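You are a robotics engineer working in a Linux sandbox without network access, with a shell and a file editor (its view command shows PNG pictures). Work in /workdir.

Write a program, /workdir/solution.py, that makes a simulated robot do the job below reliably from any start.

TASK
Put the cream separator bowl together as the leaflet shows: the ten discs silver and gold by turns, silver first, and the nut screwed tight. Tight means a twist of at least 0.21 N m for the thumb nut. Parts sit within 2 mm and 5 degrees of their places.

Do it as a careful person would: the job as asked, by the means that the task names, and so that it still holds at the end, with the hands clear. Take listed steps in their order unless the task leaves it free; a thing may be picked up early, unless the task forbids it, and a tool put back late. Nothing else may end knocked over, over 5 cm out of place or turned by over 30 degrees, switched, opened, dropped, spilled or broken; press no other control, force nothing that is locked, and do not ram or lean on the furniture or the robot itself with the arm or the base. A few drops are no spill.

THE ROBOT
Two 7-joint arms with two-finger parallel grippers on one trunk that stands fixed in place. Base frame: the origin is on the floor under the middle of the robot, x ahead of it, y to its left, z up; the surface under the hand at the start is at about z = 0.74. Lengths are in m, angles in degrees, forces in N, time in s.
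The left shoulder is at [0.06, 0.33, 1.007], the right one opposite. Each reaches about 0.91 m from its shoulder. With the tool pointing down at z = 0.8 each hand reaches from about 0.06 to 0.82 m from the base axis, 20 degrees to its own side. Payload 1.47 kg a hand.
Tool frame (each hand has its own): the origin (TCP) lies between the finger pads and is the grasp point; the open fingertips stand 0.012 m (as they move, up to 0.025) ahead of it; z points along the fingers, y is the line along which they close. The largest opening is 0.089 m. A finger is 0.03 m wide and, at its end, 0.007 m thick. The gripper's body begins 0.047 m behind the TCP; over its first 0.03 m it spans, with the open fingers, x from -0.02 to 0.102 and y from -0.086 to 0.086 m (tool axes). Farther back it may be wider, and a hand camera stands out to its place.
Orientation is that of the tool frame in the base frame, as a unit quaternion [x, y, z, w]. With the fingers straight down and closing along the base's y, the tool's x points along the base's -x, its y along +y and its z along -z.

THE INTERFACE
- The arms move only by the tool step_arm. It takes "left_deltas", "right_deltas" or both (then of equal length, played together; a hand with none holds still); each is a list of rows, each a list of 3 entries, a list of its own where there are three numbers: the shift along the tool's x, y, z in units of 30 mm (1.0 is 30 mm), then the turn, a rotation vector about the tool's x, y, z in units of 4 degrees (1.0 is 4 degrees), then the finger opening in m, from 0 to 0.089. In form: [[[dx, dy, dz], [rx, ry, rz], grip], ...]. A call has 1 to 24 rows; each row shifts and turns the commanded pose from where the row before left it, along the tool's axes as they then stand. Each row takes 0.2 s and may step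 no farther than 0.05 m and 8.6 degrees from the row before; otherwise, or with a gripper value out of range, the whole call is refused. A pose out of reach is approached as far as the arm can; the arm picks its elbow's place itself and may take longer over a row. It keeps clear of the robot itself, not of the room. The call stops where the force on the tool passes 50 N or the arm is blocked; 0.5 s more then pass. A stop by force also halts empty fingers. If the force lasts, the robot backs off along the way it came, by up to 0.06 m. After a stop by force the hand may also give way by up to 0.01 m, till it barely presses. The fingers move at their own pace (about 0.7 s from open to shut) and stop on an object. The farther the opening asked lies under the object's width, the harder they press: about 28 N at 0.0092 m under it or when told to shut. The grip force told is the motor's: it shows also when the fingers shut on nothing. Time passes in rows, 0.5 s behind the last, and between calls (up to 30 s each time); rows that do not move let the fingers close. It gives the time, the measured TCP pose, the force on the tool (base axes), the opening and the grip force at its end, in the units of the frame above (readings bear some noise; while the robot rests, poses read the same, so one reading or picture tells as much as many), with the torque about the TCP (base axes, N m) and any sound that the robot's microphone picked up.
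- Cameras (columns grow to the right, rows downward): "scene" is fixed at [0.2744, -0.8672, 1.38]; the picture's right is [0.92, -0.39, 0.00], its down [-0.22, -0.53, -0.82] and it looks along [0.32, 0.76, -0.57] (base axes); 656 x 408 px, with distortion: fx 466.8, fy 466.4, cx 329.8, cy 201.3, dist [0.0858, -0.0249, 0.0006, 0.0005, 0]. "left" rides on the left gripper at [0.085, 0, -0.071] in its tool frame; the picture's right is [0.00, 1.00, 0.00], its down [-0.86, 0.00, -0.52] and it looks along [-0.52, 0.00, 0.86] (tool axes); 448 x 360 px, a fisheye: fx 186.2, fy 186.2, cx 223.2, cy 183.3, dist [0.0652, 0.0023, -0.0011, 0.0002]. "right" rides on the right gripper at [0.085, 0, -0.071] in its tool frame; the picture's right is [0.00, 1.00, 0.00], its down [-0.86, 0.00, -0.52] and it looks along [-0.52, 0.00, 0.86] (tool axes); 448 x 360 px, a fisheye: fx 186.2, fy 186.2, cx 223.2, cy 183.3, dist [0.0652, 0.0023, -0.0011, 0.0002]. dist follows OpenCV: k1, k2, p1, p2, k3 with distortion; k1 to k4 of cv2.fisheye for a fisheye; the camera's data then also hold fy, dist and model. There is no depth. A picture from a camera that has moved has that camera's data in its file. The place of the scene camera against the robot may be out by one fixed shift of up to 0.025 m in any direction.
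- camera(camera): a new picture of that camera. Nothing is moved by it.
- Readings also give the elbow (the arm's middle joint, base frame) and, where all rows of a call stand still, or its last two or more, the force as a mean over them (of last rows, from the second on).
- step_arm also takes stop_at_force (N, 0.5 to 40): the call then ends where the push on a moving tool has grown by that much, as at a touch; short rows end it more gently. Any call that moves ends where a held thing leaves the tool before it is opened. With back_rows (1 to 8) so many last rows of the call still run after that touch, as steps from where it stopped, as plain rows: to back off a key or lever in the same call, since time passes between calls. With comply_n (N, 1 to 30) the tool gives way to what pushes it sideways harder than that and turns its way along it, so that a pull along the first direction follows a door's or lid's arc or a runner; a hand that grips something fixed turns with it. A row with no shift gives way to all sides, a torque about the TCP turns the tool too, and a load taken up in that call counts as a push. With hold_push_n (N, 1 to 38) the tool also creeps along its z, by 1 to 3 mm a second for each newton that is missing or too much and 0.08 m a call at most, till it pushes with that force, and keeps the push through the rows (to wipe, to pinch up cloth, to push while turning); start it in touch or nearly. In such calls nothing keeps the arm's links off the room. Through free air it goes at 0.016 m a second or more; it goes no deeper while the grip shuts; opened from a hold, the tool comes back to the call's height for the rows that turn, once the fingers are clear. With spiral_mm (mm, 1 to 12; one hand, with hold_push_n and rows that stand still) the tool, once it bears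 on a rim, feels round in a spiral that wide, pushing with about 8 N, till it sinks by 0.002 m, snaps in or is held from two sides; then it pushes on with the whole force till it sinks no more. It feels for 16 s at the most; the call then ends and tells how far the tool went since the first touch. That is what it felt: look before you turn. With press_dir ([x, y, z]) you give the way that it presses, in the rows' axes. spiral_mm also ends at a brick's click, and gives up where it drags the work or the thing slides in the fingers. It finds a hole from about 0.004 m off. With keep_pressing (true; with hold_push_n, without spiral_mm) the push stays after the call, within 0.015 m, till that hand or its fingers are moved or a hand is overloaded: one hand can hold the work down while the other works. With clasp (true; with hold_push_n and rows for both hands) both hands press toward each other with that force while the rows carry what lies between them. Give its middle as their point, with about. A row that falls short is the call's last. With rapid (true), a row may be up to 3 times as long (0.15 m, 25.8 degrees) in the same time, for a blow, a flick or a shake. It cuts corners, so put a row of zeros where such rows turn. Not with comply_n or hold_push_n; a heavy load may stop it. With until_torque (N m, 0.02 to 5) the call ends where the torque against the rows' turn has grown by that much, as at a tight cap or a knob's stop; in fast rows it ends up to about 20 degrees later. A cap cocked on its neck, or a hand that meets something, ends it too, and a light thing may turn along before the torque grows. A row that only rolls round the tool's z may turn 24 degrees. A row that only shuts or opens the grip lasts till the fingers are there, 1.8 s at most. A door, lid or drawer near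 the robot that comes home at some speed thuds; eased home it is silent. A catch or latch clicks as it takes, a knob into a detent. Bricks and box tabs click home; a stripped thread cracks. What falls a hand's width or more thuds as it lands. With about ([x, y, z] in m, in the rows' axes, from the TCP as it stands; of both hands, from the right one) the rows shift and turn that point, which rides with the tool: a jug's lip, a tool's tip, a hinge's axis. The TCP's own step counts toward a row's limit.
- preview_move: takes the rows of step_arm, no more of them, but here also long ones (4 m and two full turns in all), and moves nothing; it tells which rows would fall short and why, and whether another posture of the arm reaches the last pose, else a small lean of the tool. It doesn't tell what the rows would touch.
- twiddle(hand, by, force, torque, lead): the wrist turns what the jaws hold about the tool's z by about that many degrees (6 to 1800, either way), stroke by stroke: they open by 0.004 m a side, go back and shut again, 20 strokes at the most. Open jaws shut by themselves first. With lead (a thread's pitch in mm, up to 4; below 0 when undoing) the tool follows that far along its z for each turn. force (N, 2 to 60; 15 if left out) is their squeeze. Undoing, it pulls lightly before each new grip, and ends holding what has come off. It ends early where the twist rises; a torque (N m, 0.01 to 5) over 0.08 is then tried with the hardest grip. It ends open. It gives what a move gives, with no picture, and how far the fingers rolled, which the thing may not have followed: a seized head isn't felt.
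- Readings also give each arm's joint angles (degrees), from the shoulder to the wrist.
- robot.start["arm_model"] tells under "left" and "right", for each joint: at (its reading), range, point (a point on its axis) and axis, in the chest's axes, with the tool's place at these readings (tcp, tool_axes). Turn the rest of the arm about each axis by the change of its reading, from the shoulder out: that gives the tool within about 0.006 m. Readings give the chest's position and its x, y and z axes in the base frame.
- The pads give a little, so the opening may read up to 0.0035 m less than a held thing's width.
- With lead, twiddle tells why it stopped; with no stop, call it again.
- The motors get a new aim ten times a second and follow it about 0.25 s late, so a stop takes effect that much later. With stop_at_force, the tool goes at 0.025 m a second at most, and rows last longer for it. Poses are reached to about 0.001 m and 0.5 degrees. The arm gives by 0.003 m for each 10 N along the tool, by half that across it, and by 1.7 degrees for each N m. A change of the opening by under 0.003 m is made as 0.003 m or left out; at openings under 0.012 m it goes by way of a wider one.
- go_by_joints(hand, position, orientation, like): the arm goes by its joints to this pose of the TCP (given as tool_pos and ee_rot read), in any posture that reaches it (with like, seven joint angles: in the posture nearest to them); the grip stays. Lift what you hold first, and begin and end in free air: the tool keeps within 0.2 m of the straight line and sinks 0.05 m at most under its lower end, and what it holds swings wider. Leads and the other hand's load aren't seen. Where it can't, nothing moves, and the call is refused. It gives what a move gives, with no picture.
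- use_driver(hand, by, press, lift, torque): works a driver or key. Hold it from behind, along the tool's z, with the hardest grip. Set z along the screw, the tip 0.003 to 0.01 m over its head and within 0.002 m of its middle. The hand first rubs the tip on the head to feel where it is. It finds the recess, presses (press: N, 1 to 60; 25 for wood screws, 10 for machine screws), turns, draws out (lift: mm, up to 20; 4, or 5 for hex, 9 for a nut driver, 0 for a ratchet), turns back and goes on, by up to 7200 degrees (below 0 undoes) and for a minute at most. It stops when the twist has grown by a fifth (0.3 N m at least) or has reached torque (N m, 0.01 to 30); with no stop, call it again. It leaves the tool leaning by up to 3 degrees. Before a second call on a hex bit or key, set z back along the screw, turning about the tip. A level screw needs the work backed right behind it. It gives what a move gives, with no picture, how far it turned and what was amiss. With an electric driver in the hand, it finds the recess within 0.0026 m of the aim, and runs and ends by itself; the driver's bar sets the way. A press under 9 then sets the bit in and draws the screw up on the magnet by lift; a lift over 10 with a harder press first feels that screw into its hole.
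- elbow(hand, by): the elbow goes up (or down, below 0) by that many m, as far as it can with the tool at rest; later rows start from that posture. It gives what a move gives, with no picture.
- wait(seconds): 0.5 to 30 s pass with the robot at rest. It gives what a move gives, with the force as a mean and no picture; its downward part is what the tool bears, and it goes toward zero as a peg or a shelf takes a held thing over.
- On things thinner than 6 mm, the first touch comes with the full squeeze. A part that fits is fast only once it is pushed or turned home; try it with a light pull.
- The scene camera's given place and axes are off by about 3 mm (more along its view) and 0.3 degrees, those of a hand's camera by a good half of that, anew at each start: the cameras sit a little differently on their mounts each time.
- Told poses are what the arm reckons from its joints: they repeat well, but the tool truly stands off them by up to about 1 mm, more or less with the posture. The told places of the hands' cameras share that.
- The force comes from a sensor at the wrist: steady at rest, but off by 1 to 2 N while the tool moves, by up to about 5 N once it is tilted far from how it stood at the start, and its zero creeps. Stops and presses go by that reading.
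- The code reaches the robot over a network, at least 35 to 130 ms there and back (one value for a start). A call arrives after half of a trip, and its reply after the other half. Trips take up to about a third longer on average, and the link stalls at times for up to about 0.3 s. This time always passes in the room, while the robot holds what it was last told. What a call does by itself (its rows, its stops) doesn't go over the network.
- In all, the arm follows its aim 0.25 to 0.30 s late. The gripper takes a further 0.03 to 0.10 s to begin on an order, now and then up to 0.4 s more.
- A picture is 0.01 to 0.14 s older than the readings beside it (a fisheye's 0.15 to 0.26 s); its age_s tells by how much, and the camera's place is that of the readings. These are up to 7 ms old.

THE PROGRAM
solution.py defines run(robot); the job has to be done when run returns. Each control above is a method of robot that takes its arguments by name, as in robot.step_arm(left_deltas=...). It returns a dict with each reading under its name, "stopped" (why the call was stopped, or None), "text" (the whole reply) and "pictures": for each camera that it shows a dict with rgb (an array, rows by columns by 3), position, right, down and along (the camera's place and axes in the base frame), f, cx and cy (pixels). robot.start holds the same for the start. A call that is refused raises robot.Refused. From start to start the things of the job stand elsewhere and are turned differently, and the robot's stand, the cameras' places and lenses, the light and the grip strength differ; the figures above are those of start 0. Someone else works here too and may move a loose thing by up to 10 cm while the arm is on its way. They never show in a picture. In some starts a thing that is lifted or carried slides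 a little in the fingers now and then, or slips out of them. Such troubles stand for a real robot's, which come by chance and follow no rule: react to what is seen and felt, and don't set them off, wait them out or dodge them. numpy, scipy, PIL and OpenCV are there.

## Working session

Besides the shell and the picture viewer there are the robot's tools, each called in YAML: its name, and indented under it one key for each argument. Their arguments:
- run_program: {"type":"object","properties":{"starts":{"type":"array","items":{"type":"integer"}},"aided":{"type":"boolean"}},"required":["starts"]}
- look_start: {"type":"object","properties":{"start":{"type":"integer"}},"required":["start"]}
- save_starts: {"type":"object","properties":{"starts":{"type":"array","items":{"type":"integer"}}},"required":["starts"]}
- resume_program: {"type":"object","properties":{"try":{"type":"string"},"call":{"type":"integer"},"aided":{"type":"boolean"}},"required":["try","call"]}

Start 0 reads:
t: 0.0
left_tool_pos: [0.3787, 0.0998, 1.0649]
left_ee_rot: [-0.001, 1.0, 0.0, 0.0]
left_ft_force: [0.0, 0.0, 0.0]
left_ft_torque: [0.0, 0.0, 0.0]
left_width: 0.0889
left_gripper_force: 0.0
left_joint angles: [50.8, -17.2, -12.8, 117.9, -3.8, 78.9, -140.6]
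left_elbow: [0.0449, 0.3669, 1.3019]
right_tool_pos: [0.3755, -0.2695, 1.071]
right_ee_rot: [0.0, 1.0, 0.0, 0.0]
right_ft_force: [0.0, 0.0, 0.0]
right_ft_torque: [0.0, 0.0, 0.0]
right_width: 0.0889
right_gripper_force: 0.1
right_joint angles: [72.5, -46.1, -40.5, 126.4, -27.9, 91.7, -139.1]
right_elbow: [0.0379, -0.5151, 1.2391]
chest position: [0.0, 0.0001, 1.0069]
chest axes: [[1.0, 0.0004, 0.0], [-0.0004, 1.0, 0.0], [0.0, 0.0, 1.0]]
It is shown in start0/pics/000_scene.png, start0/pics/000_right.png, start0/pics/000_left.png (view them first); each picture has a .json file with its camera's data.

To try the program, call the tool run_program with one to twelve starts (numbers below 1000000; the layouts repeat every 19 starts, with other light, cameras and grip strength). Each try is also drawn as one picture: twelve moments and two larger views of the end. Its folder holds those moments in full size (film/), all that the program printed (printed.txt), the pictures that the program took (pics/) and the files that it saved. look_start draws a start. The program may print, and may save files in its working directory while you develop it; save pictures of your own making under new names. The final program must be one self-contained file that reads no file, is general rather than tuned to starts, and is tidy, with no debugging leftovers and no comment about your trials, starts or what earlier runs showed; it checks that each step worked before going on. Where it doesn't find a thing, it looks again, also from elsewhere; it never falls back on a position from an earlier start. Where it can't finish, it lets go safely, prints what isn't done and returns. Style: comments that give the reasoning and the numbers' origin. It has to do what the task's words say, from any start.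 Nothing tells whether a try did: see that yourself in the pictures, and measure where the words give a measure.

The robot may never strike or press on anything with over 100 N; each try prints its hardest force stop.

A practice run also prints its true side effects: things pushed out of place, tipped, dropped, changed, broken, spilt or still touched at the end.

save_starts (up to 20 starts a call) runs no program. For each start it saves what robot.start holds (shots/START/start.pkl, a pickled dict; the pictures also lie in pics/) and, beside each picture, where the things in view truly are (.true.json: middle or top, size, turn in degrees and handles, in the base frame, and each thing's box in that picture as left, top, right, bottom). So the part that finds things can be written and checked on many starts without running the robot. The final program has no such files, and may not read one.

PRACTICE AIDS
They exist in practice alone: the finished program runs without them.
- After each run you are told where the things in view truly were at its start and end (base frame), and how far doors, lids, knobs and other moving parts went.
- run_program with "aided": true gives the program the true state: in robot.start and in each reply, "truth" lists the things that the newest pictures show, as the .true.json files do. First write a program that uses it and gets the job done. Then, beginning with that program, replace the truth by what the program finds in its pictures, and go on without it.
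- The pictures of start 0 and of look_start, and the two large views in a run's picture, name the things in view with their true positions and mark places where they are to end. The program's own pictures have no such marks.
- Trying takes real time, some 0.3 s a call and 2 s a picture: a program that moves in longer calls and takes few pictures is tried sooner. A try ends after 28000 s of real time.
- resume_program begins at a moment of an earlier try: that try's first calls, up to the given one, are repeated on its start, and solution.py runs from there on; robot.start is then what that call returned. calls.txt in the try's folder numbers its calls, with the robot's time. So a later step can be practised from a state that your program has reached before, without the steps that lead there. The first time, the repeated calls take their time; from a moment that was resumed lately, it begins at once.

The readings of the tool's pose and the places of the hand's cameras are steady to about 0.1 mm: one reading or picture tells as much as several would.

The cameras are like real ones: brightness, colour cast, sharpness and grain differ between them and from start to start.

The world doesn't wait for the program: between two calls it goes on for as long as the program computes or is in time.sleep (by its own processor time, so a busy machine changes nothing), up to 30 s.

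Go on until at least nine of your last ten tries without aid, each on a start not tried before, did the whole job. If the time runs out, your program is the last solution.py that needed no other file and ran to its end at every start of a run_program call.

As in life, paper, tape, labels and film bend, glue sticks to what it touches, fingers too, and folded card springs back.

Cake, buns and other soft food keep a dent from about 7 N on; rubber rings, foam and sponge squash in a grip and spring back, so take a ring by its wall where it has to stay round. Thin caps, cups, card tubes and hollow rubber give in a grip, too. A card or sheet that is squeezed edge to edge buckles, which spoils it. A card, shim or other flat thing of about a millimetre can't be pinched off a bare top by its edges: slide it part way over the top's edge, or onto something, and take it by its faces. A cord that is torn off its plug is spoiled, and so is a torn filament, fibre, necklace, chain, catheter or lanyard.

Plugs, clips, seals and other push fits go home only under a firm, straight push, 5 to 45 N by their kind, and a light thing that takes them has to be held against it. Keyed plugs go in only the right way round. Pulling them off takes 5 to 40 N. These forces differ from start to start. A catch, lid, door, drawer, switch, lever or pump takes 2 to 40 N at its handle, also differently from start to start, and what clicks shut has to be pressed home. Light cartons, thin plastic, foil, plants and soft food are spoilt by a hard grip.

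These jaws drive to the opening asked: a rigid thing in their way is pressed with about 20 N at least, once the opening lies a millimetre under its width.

```bash
cd /workdir; ls -laR . | head -50; cat start0/pics/*.json; nproc; free -g; python3 -V; pip list 2>/dev/null
```

```text
.:
total 16
drwxr-xr-x  4 agent agent 4096 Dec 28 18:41 .
drwxr-xr-x 22 root  root  4096 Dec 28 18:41 ..
drwxr-xr-x  2 agent agent 4096 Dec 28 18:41 pics
drwxr-xr-x  3 agent agent 4096 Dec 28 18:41 start0

./pics:
total 8
drwxr-xr-x 2 agent agent 4096 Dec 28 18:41 .
drwxr-xr-x 4 agent agent 4096 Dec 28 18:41 ..

./start0:
total 12
drwxr-xr-x 3 agent agent 4096 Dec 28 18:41 .
drwxr-xr-x 4 agent agent 4096 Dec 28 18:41 ..
drwxr-xr-x 2 agent agent 4096 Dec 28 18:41 pics

./start0/pics:
total 948
drwxr-xr-x 2 agent agent   4096 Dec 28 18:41 .
drwxr-xr-x 3 agent agent   4096 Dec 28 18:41 ..
-rw-r--r-- 1 agent agent    269 Jan  1  1970 000_left.json
-rw-r--r-- 1 agent agent 224081 Jan  1  1970 000_left.png
-rw-r--r-- 1 agent agent    271 Jan  1  1970 000_right.json
-rw-r--r-- 1 agent agent 264964 Jan  1  1970 000_right.png
-rw-r--r-- 1 agent agent    275 Jan  1  1970 000_scene.json
-rw-r--r-- 1 agent agent 455585 Jan  1  1970 000_scene.png
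{"position": [0.2934, 0.0989, 1.1361], "right": [-0.0016, 1.0, 0.0005], "down": [0.8555, 0.001, 0.5178], "along": [0.5178, 0.0013, -0.8555], "f": 186.2, "cx": 223.2, "cy": 183.3, "fy": 186.2, "dist": [0.0652, 0.0023, -0.0011, 0.0002], "model": "fisheye", "age_s": 0.22}{"position": [0.2903, -0.2701, 1.142], "right": [-0.0008, 1.0, 0.0008], "down": [0.8555, 0.0003, 0.5177], "along": [0.5177, 0.0012, -0.8555], "f": 186.2, "cx": 223.2, "cy": 183.3, "fy": 186.2, "dist": [0.0652, 0.0023, -0.0011, 0.0002], "model": "fisheye", "age_s": 0.217}{"position": [0.2744, -0.8672, 1.38], "right": [0.9216, -0.3882, 0.0], "down": [-0.2225, -0.5282, -0.8195], "along": [0.3181, 0.7552, -0.5731], "f": 466.8, "cx": 329.8, "cy": 201.3, "fy": 466.4, "dist": [0.0858, -0.0249, 0.0006, 0.0005, 0], "model": "radial", "age_s": 0.044}2
               total        used        free      shared  buff/cache   available
Mem:               3           0           3           0           0           3
Swap:              0           0           0
Python 3.13.15
```

View /workdir/start0/pics/000_scene.png

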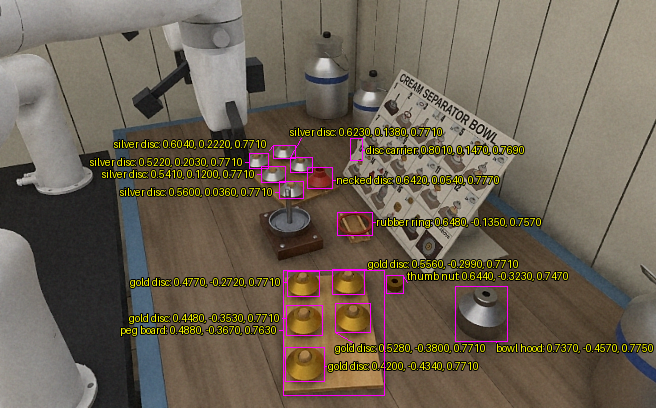

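View /workdir/start0/pics/000_right.png

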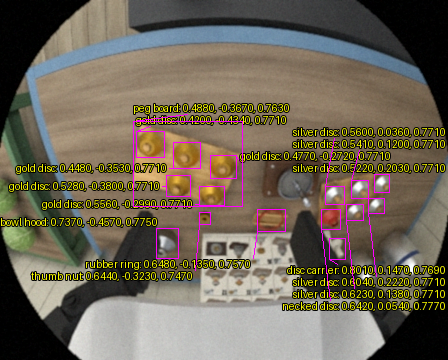

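View /workdir/start0/pics/000_left.png

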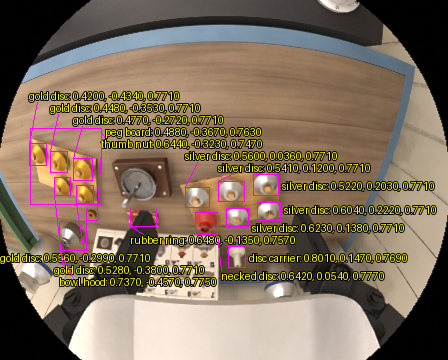

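save_starts:
  starts: [0,1,2,3,4,5,6,7,8,9,10,11,12,13,14,15,16,17,18]

```text
shots/0: start.pkl, pics/000_scene.true.json, pics/000_right.true.json, pics/000_left.true.json
shots/1: start.pkl, pics/000_scene.true.json, pics/000_right.true.json, pics/000_left.true.json
shots/2: start.pkl, pics/000_scene.true.json, pics/000_right.true.json, pics/000_left.true.json
shots/3: start.pkl, pics/000_scene.true.json, pics/000_right.true.json, pics/000_left.true.json
shots/4: start.pkl, pics/000_scene.true.json, pics/000_right.true.json, pics/000_left.true.json
shots/5: start.pkl, pics/000_scene.true.json, pics/000_right.true.json, pics/000_left.true.json
shots/6: start.pkl, pics/000_scene.true.json, pics/000_right.true.json, pics/000_left.true.json
shots/7: start.pkl, pics/000_scene.true.json, pics/000_right.true.json, pics/000_left.true.json
shots/8: start.pkl, pics/000_scene.true.json, pics/000_right.true.json, pics/000_left.true.json
shots/9: start.pkl, pics/000_scene.true.json, pics/000_right.true.json, pics/000_left.true.json
shots/10: start.pkl, pics/000_scene.true.json, pics/000_right.true.json, pics/000_left.true.json
shots/11: start.pkl, pics/000_scene.true.json, pics/000_right.true.json, pics/000_left.true.json
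shots/12: start.pkl, pics/000_scene.true.json, pics/000_right.true.json, pics/000_left.true.json
shots/13: start.pkl, pics/000_scene.true.json, pics/000_right.true.json, pics/000_left.true.json
shots/14: start.pkl, pics/000_scene.true.json, pics/000_right.true.json, pics/000_left.true.json
shots/15: start.pkl, pics/000_scene.true.json, pics/000_right.true.json, pics/000_left.true.json
shots/16: start.pkl, pics/000_scene.true.json, pics/000_right.true.json, pics/000_left.true.json
shots/17: start.pkl, pics/000_scene.true.json, pics/000_right.true.json, pics/000_left.true.json
shots/18: start.pkl, pics/000_scene.true.json, pics/000_right.true.json, pics/000_left.true.json
```

```bash
cd /workdir; ls -R shots/0; cat shots/0/pics/000_scene.true.json; echo; python3 -c "
import pickle
d=pickle.load(open('shots/0/start.pkl','rb'))
for k,v in d.items():
    if k=='pictures':
        for c,p in v.items(): print(c,{a:(b if a!='rgb' else b.shape) for a,b in p.items()})
    else: print(k,repr(v))
"; python3 -c "import numpy,scipy,cv2,PIL;print(numpy.__version__,scipy.__version__,cv2.__version__,PIL.__version__)"; python3 -c "import matplotlib"; python3 -c "import mujoco"; python3 -c "import torch"; python3 -c "import sklearn"; which gcc g++ cc
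```

```text
shots/0:
pics
start.pkl

shots/0/pics:
000_left.json
000_left.png
000_left.true.json
000_right.json
000_right.png
000_right.true.json
000_scene.json
000_scene.png
000_scene.true.json
{"time_s": 0.0, "things": [{"name": "rubber ring", "centre": [0.648, -0.135, 0.757], "size": [0.078, 0.078, 0.003], "yaw": -98.0, "tilt": 0, "foot_top_z": [0.756, 0.759], "box": [337, 212, 372, 235]}, {"name": "disc carrier", "centre": [0.801, 0.147, 0.769], "size": [0.06, 0.06, 0.059], "yaw": 79.0, "tilt": 0, "foot_top_z": [0.74, 0.799], "box": [350, 138, 362, 160]}, {"name": "silver disc", "centre": [0.522, 0.203, 0.771], "size": [0.06, 0.06, 0.017], "yaw": -77.0, "tilt": 0, "foot_top_z": [0.763, 0.78], "box": [249, 153, 268, 168]}, {"name": "gold disc", "centre": [0.477, -0.272, 0.771], "size": [0.06, 0.06, 0.017], "yaw": -109.0, "tilt": 0, "foot_top_z": [0.763, 0.78], "box": [287, 271, 319, 296]}, {"name": "silver disc", "centre": [0.541, 0.12, 0.771], "size": [0.06, 0.06, 0.017], "yaw": -77.0, "tilt": 0, "foot_top_z": [0.763, 0.78], "box": [261, 166, 285, 182]}, {"name": "gold disc", "centre": [0.448, -0.353, 0.771], "size": [0.06, 0.06, 0.017], "yaw": -109.0, "tilt": 0, "foot_top_z": [0.763, 0.78], "box": [286, 305, 322, 335]}, {"name": "silver disc", "centre": [0.56, 0.036, 0.771], "size": [0.06, 0.06, 0.017], "yaw": -77.0, "tilt": 0, "foot_top_z": [0.763, 0.78], "box": [279, 181, 303, 198]}, {"name": "gold disc", "centre": [0.42, -0.434, 0.771], "size": [0.06, 0.06, 0.017], "yaw": -109.0, "tilt": 0, "foot_top_z": [0.763, 0.78], "box": [285, 347, 324, 381]}, {"name": "silver disc", "centre": [0.604, 0.222, 0.771], "size": [0.06, 0.06, 0.017], "yaw": -77.0, "tilt": 0, "foot_top_z": [0.763, 0.78], "box": [273, 145, 295, 158]}, {"name": "gold disc", "centre": [0.556, -0.299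, 0.771], "size": [0.06, 0.06, 0.017], "yaw": -109.0, "tilt": 0, "foot_top_z": [0.763, 0.78], "box": [332, 269, 364, 294]}, {"name": "silver disc", "centre": [0.623, 0.138, 0.771], "size": [0.06, 0.06, 0.017], "yaw": -77.0, "tilt": 0, "foot_top_z": [0.763, 0.78], "box": [290, 157, 312, 172]}, {"name": "gold disc", "centre": [0.528, -0.38, 0.771], "size": [0.06, 0.06, 0.017], "yaw": -109.0, "tilt": 0, "foot_top_z": [0.763, 0.78], "box": [335, 303, 370, 332]}, {"name": "necked disc", "centre": [0.642, 0.054, 0.777], "size": [0.064, 0.064, 0.033], "yaw": -77.0, "tilt": 0, "foot_top_z": [0.761, 0.794], "box": [307, 167, 332, 188]}, {"name": "bowl hood", "centre": [0.737, -0.457, 0.775], "size": [0.078, 0.078, 0.071], "yaw": 84.0, "tilt": 0, "foot_top_z": [0.74, 0.811], "box": [455, 286, 507, 341]}, {"name": "thumb nut", "centre": [0.644, -0.323, 0.747], "size": [0.032, 0.032, 0.014], "yaw": 18.0, "tilt": 0, "foot_top_z": [0.74, 0.754], "box": [386, 275, 403, 293]}, {"name": "peg board", "centre": [0.488, -0.367, 0.763], "size": [0.242, 0.154, 0.046], "yaw": -109.0, "tilt": 0, "foot_top_z": [0.74, 0.786], "box": [283, 270, 384, 395]}]}
stopped None
text 't: 0.0\nleft_tool_pos: [0.3787, 0.0998, 1.0649]\nleft_ee_rot: [-0.001, 1.0, 0.0, 0.0]\nleft_ft_force: [0.0, 0.0, 0.0]\nleft_ft_torque: [0.0, 0.0, 0.0]\nleft_width: 0.0889\nleft_gripper_force: 0.0\nleft_joint angles: [50.8, -17.2, -12.8, 117.9, -3.8, 78.9, -140.6]\nleft_elbow: [0.0449, 0.3669, 1.3019]\nright_tool_pos: [0.3755, -0.2695, 1.071]\nright_ee_rot: [0.0, 1.0, 0.0, 0.0]\nright_ft_force: [0.0, 0.0, 0.0]\nright_ft_torque: [0.0, 0.0, 0.0]\nright_width: 0.0889\nright_gripper_force: 0.1\nright_joint angles: [72.5, -46.1, -40.5, 126.4, -27.9, 91.7, -139.1]\nright_elbow: [0.0379, -0.5151, 1.2391]\nchest position: [0.0, 0.0001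, 1.0069]\nchest axes: [[1.0, 0.0004, 0.0], [-0.0004, 1.0, 0.0], [0.0, 0.0, 1.0]]'
t 0.0
left_tool_pos [0.3787, 0.0998, 1.0649]
left_ee_rot [-0.001, 1.0, 0.0, 0.0]
left_ft_force [0.0, 0.0, 0.0]
left_ft_torque [0.0, 0.0, 0.0]
left_width 0.0889
left_gripper_force 0.0
left_joint angles [50.8, -17.2, -12.8, 117.9, -3.8, 78.9, -140.6]
left_elbow [0.0449, 0.3669, 1.3019]
right_tool_pos [0.3755, -0.2695, 1.071]
right_ee_rot [0.0, 1.0, 0.0, 0.0]
right_ft_force [0.0, 0.0, 0.0]
right_ft_torque [0.0, 0.0, 0.0]
right_width 0.0889
right_gripper_force 0.1
right_joint angles [72.5, -46.1, -40.5, 126.4, -27.9, 91.7, -139.1]
right_elbow [0.0379, -0.5151, 1.2391]
chest position [0.0, 0.0001, 1.0069]
chest axes [[1.0, 0.0004, 0.0], [-0.0004, 1.0, 0.0], [0.0, 0.0, 1.0]]
scene {'position': array([ 0.2744, -0.8672,  1.38  ]), 'right': array([ 0.9216, -0.3882,  0.    ]), 'down': array([-0.2225, -0.5282, -0.8195]), 'along': array([ 0.3181,  0.7552, -0.5731]), 'f': 466.8, 'cx': 329.8, 'cy': 201.3, 'fy': 466.4, 'dist': array([ 0.0858, -0.0249,  0.0006,  0.0005,  0.    ]), 'model': 'radial', 'age_s': 0.044, 'rgb': (408, 656, 3)}
right {'position': array([ 0.2903, -0.2701,  1.142 ]), 'right': array([-8.e-04,  1.e+00,  8.e-04]), 'down': array([8.555e-01, 3.000e-04, 5.177e-01]), 'along': array([ 0.5177,  0.0012, -0.8555]), 'f': 186.2, 'cx': 223.2, 'cy': 183.3, 'fy': 186.2, 'dist': array([ 0.0652,  0.0023, -0.0011,  0.0002]), 'model': 'fisheye', 'age_s': 0.217, 'rgb': (360, 448, 3)}
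left {'position': array([0.2934, 0.0989, 1.1361]), 'right': array([-1.6e-03,  1.0e+00,  5.0e-04]), 'down': array([0.8555, 0.001 , 0.5178]), 'along': array([ 0.5178,  0.0013, -0.8555]), 'f': 186.2, 'cx': 223.2, 'cy': 183.3, 'fy': 186.2, 'dist': array([ 0.0652,  0.0023, -0.0011,  0.0002]), 'model': 'fisheye', 'age_s': 0.22, 'rgb': (360, 448, 3)}
arm_model {'left': {'at': [50.81, -17.2, -12.76, 117.95, -3.84, 78.89, -140.61], 'range': [[-175.0, 175.0], [-116.0, 118.0], [-175.0, 175.0], [-3.0, 181.0], [-175.0, 175.0], [-95.0, 178.0], [-175.0, 175.0]], 'point': [[0.06, 0.33, 0.0], [0.06, 0.33, 0.0], [0.0053, 0.3972, 0.2799], [0.0451, 0.3666, 0.295], [0.3199, 0.1481, 0.3048], [0.3199, 0.1481, 0.3048], [0.3787, 0.0999, 0.2078]], 'axis': [[0.0, 0.0, -1.0], [0.7751, 0.6319, 0.0], [0.1869, -0.2292, -0.9553], [0.6226, 0.7798, -0.0653], [-0.7589, 0.622, 0.1929], [0.634, 0.7734, 0.0003], [0.0, -0.0004, 1.0]], 'slides': [False, False, False, False, False, False, False], 'tcp': [0.3787, 0.1, 0.058], 'tool_axes': [[-1.0, -0.0008, 0.0], [-0.0008, 1.0, 0.0004], [0.0, 0.0004, -1.0]]}, 'right': {'at': [72.49, -46.12, -40.49, 126.35, -27.9, 91.74, -139.05], 'range': [[-175.0, 175.0], [-116.0, 118.0], [-175.0, 175.0], [-3.0, 181.0], [-175.0, 175.0], [-95.0, 178.0], [-175.0, 175.0]], 'point': [[0.06, -0.33, 0.0], [0.06, -0.33, 0.0], [-0.0035, -0.5314, 0.2031], [0.0373, -0.5153, 0.2319], [0.3181, -0.3197, 0.3108], [0.3181, -0.3197, 0.3108], [0.3755, -0.2698, 0.2138]], 'axis': [[0.0, 0.0, 1.0], [-0.9537, 0.3008, 0.0], [-0.2168, -0.6874, 0.6931], [-0.5899, 0.658, 0.468], [0.755, 0.6551, 0.0307], [-0.6554, 0.7553, 0.0004], [0.0, 0.0005, -1.0]], 'slides': [False, False, False, False, False, False, False], 'tcp': [0.3755, -0.2698, 0.064], 'tool_axes': [[-1.0, 0.0, 0.0], [0.0, 1.0, 0.0005], [0.0, 0.0005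, -1.0]]}}
2.3.5 1.16.1 4.12.0 12.3.0Traceback (most recent call last):
  File "<string>", line 1, in <module>
    import matplotlib
ModuleNotFoundError: No module named 'matplotlib'
Traceback (most recent call last):
  File "<string>", line 1, in <module>
    import torch
ModuleNotFoundError: No module named 'torch'
Traceback (most recent call last):
  File "<string>", line 1, in <module>
    import sklearn
ModuleNotFoundError: No module named 'sklearn'
which: no gcc in (/usr/local/sbin:/usr/local/bin:/usr/sbin:/usr/bin:/sbin:/bin)
which: no g++ in (/usr/local/sbin:/usr/local/bin:/usr/sbin:/usr/bin:/sbin:/bin)
which: no cc in (/usr/local/sbin:/usr/local/bin:/usr/sbin:/usr/bin:/sbin:/bin)
```

```bash
cd /workdir; mkdir -p v; cat > up.py <<'E'
import sys,cv2
src,dst=sys.argv[1:3]; s=float(sys.argv[3]) if len(sys.argv)>3 else 2
im=cv2.imread(src)
if len(sys.argv)>4:
    l,t,r,b=map(int,sys.argv[4:8]); im=im[t:b,l:r]
cv2.imwrite(dst,cv2.resize(im,None,fx=s,fy=s,interpolation=cv2.INTER_CUBIC))
E
python3 up.py shots/0/pics/000_scene.png v/a.png 2.4; python3 up.py shots/0/pics/000_scene.png v/b.png 5 230 60 530 300
python3 - <<'E'
import cv2,numpy as np
for k in range(0,19,9):
    ims=[cv2.imread(f'shots/{i}/pics/000_scene.png') for i in range(k,min(19,k+9))]
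    while len(ims)<9: ims.append(ims[0]*0)
    cv2.imwrite(f'v/m{k}.png',np.vstack([np.hstack(ims[j*3:j*3+3]) for j in range(3)]))
E
```

```text
(no output)
```

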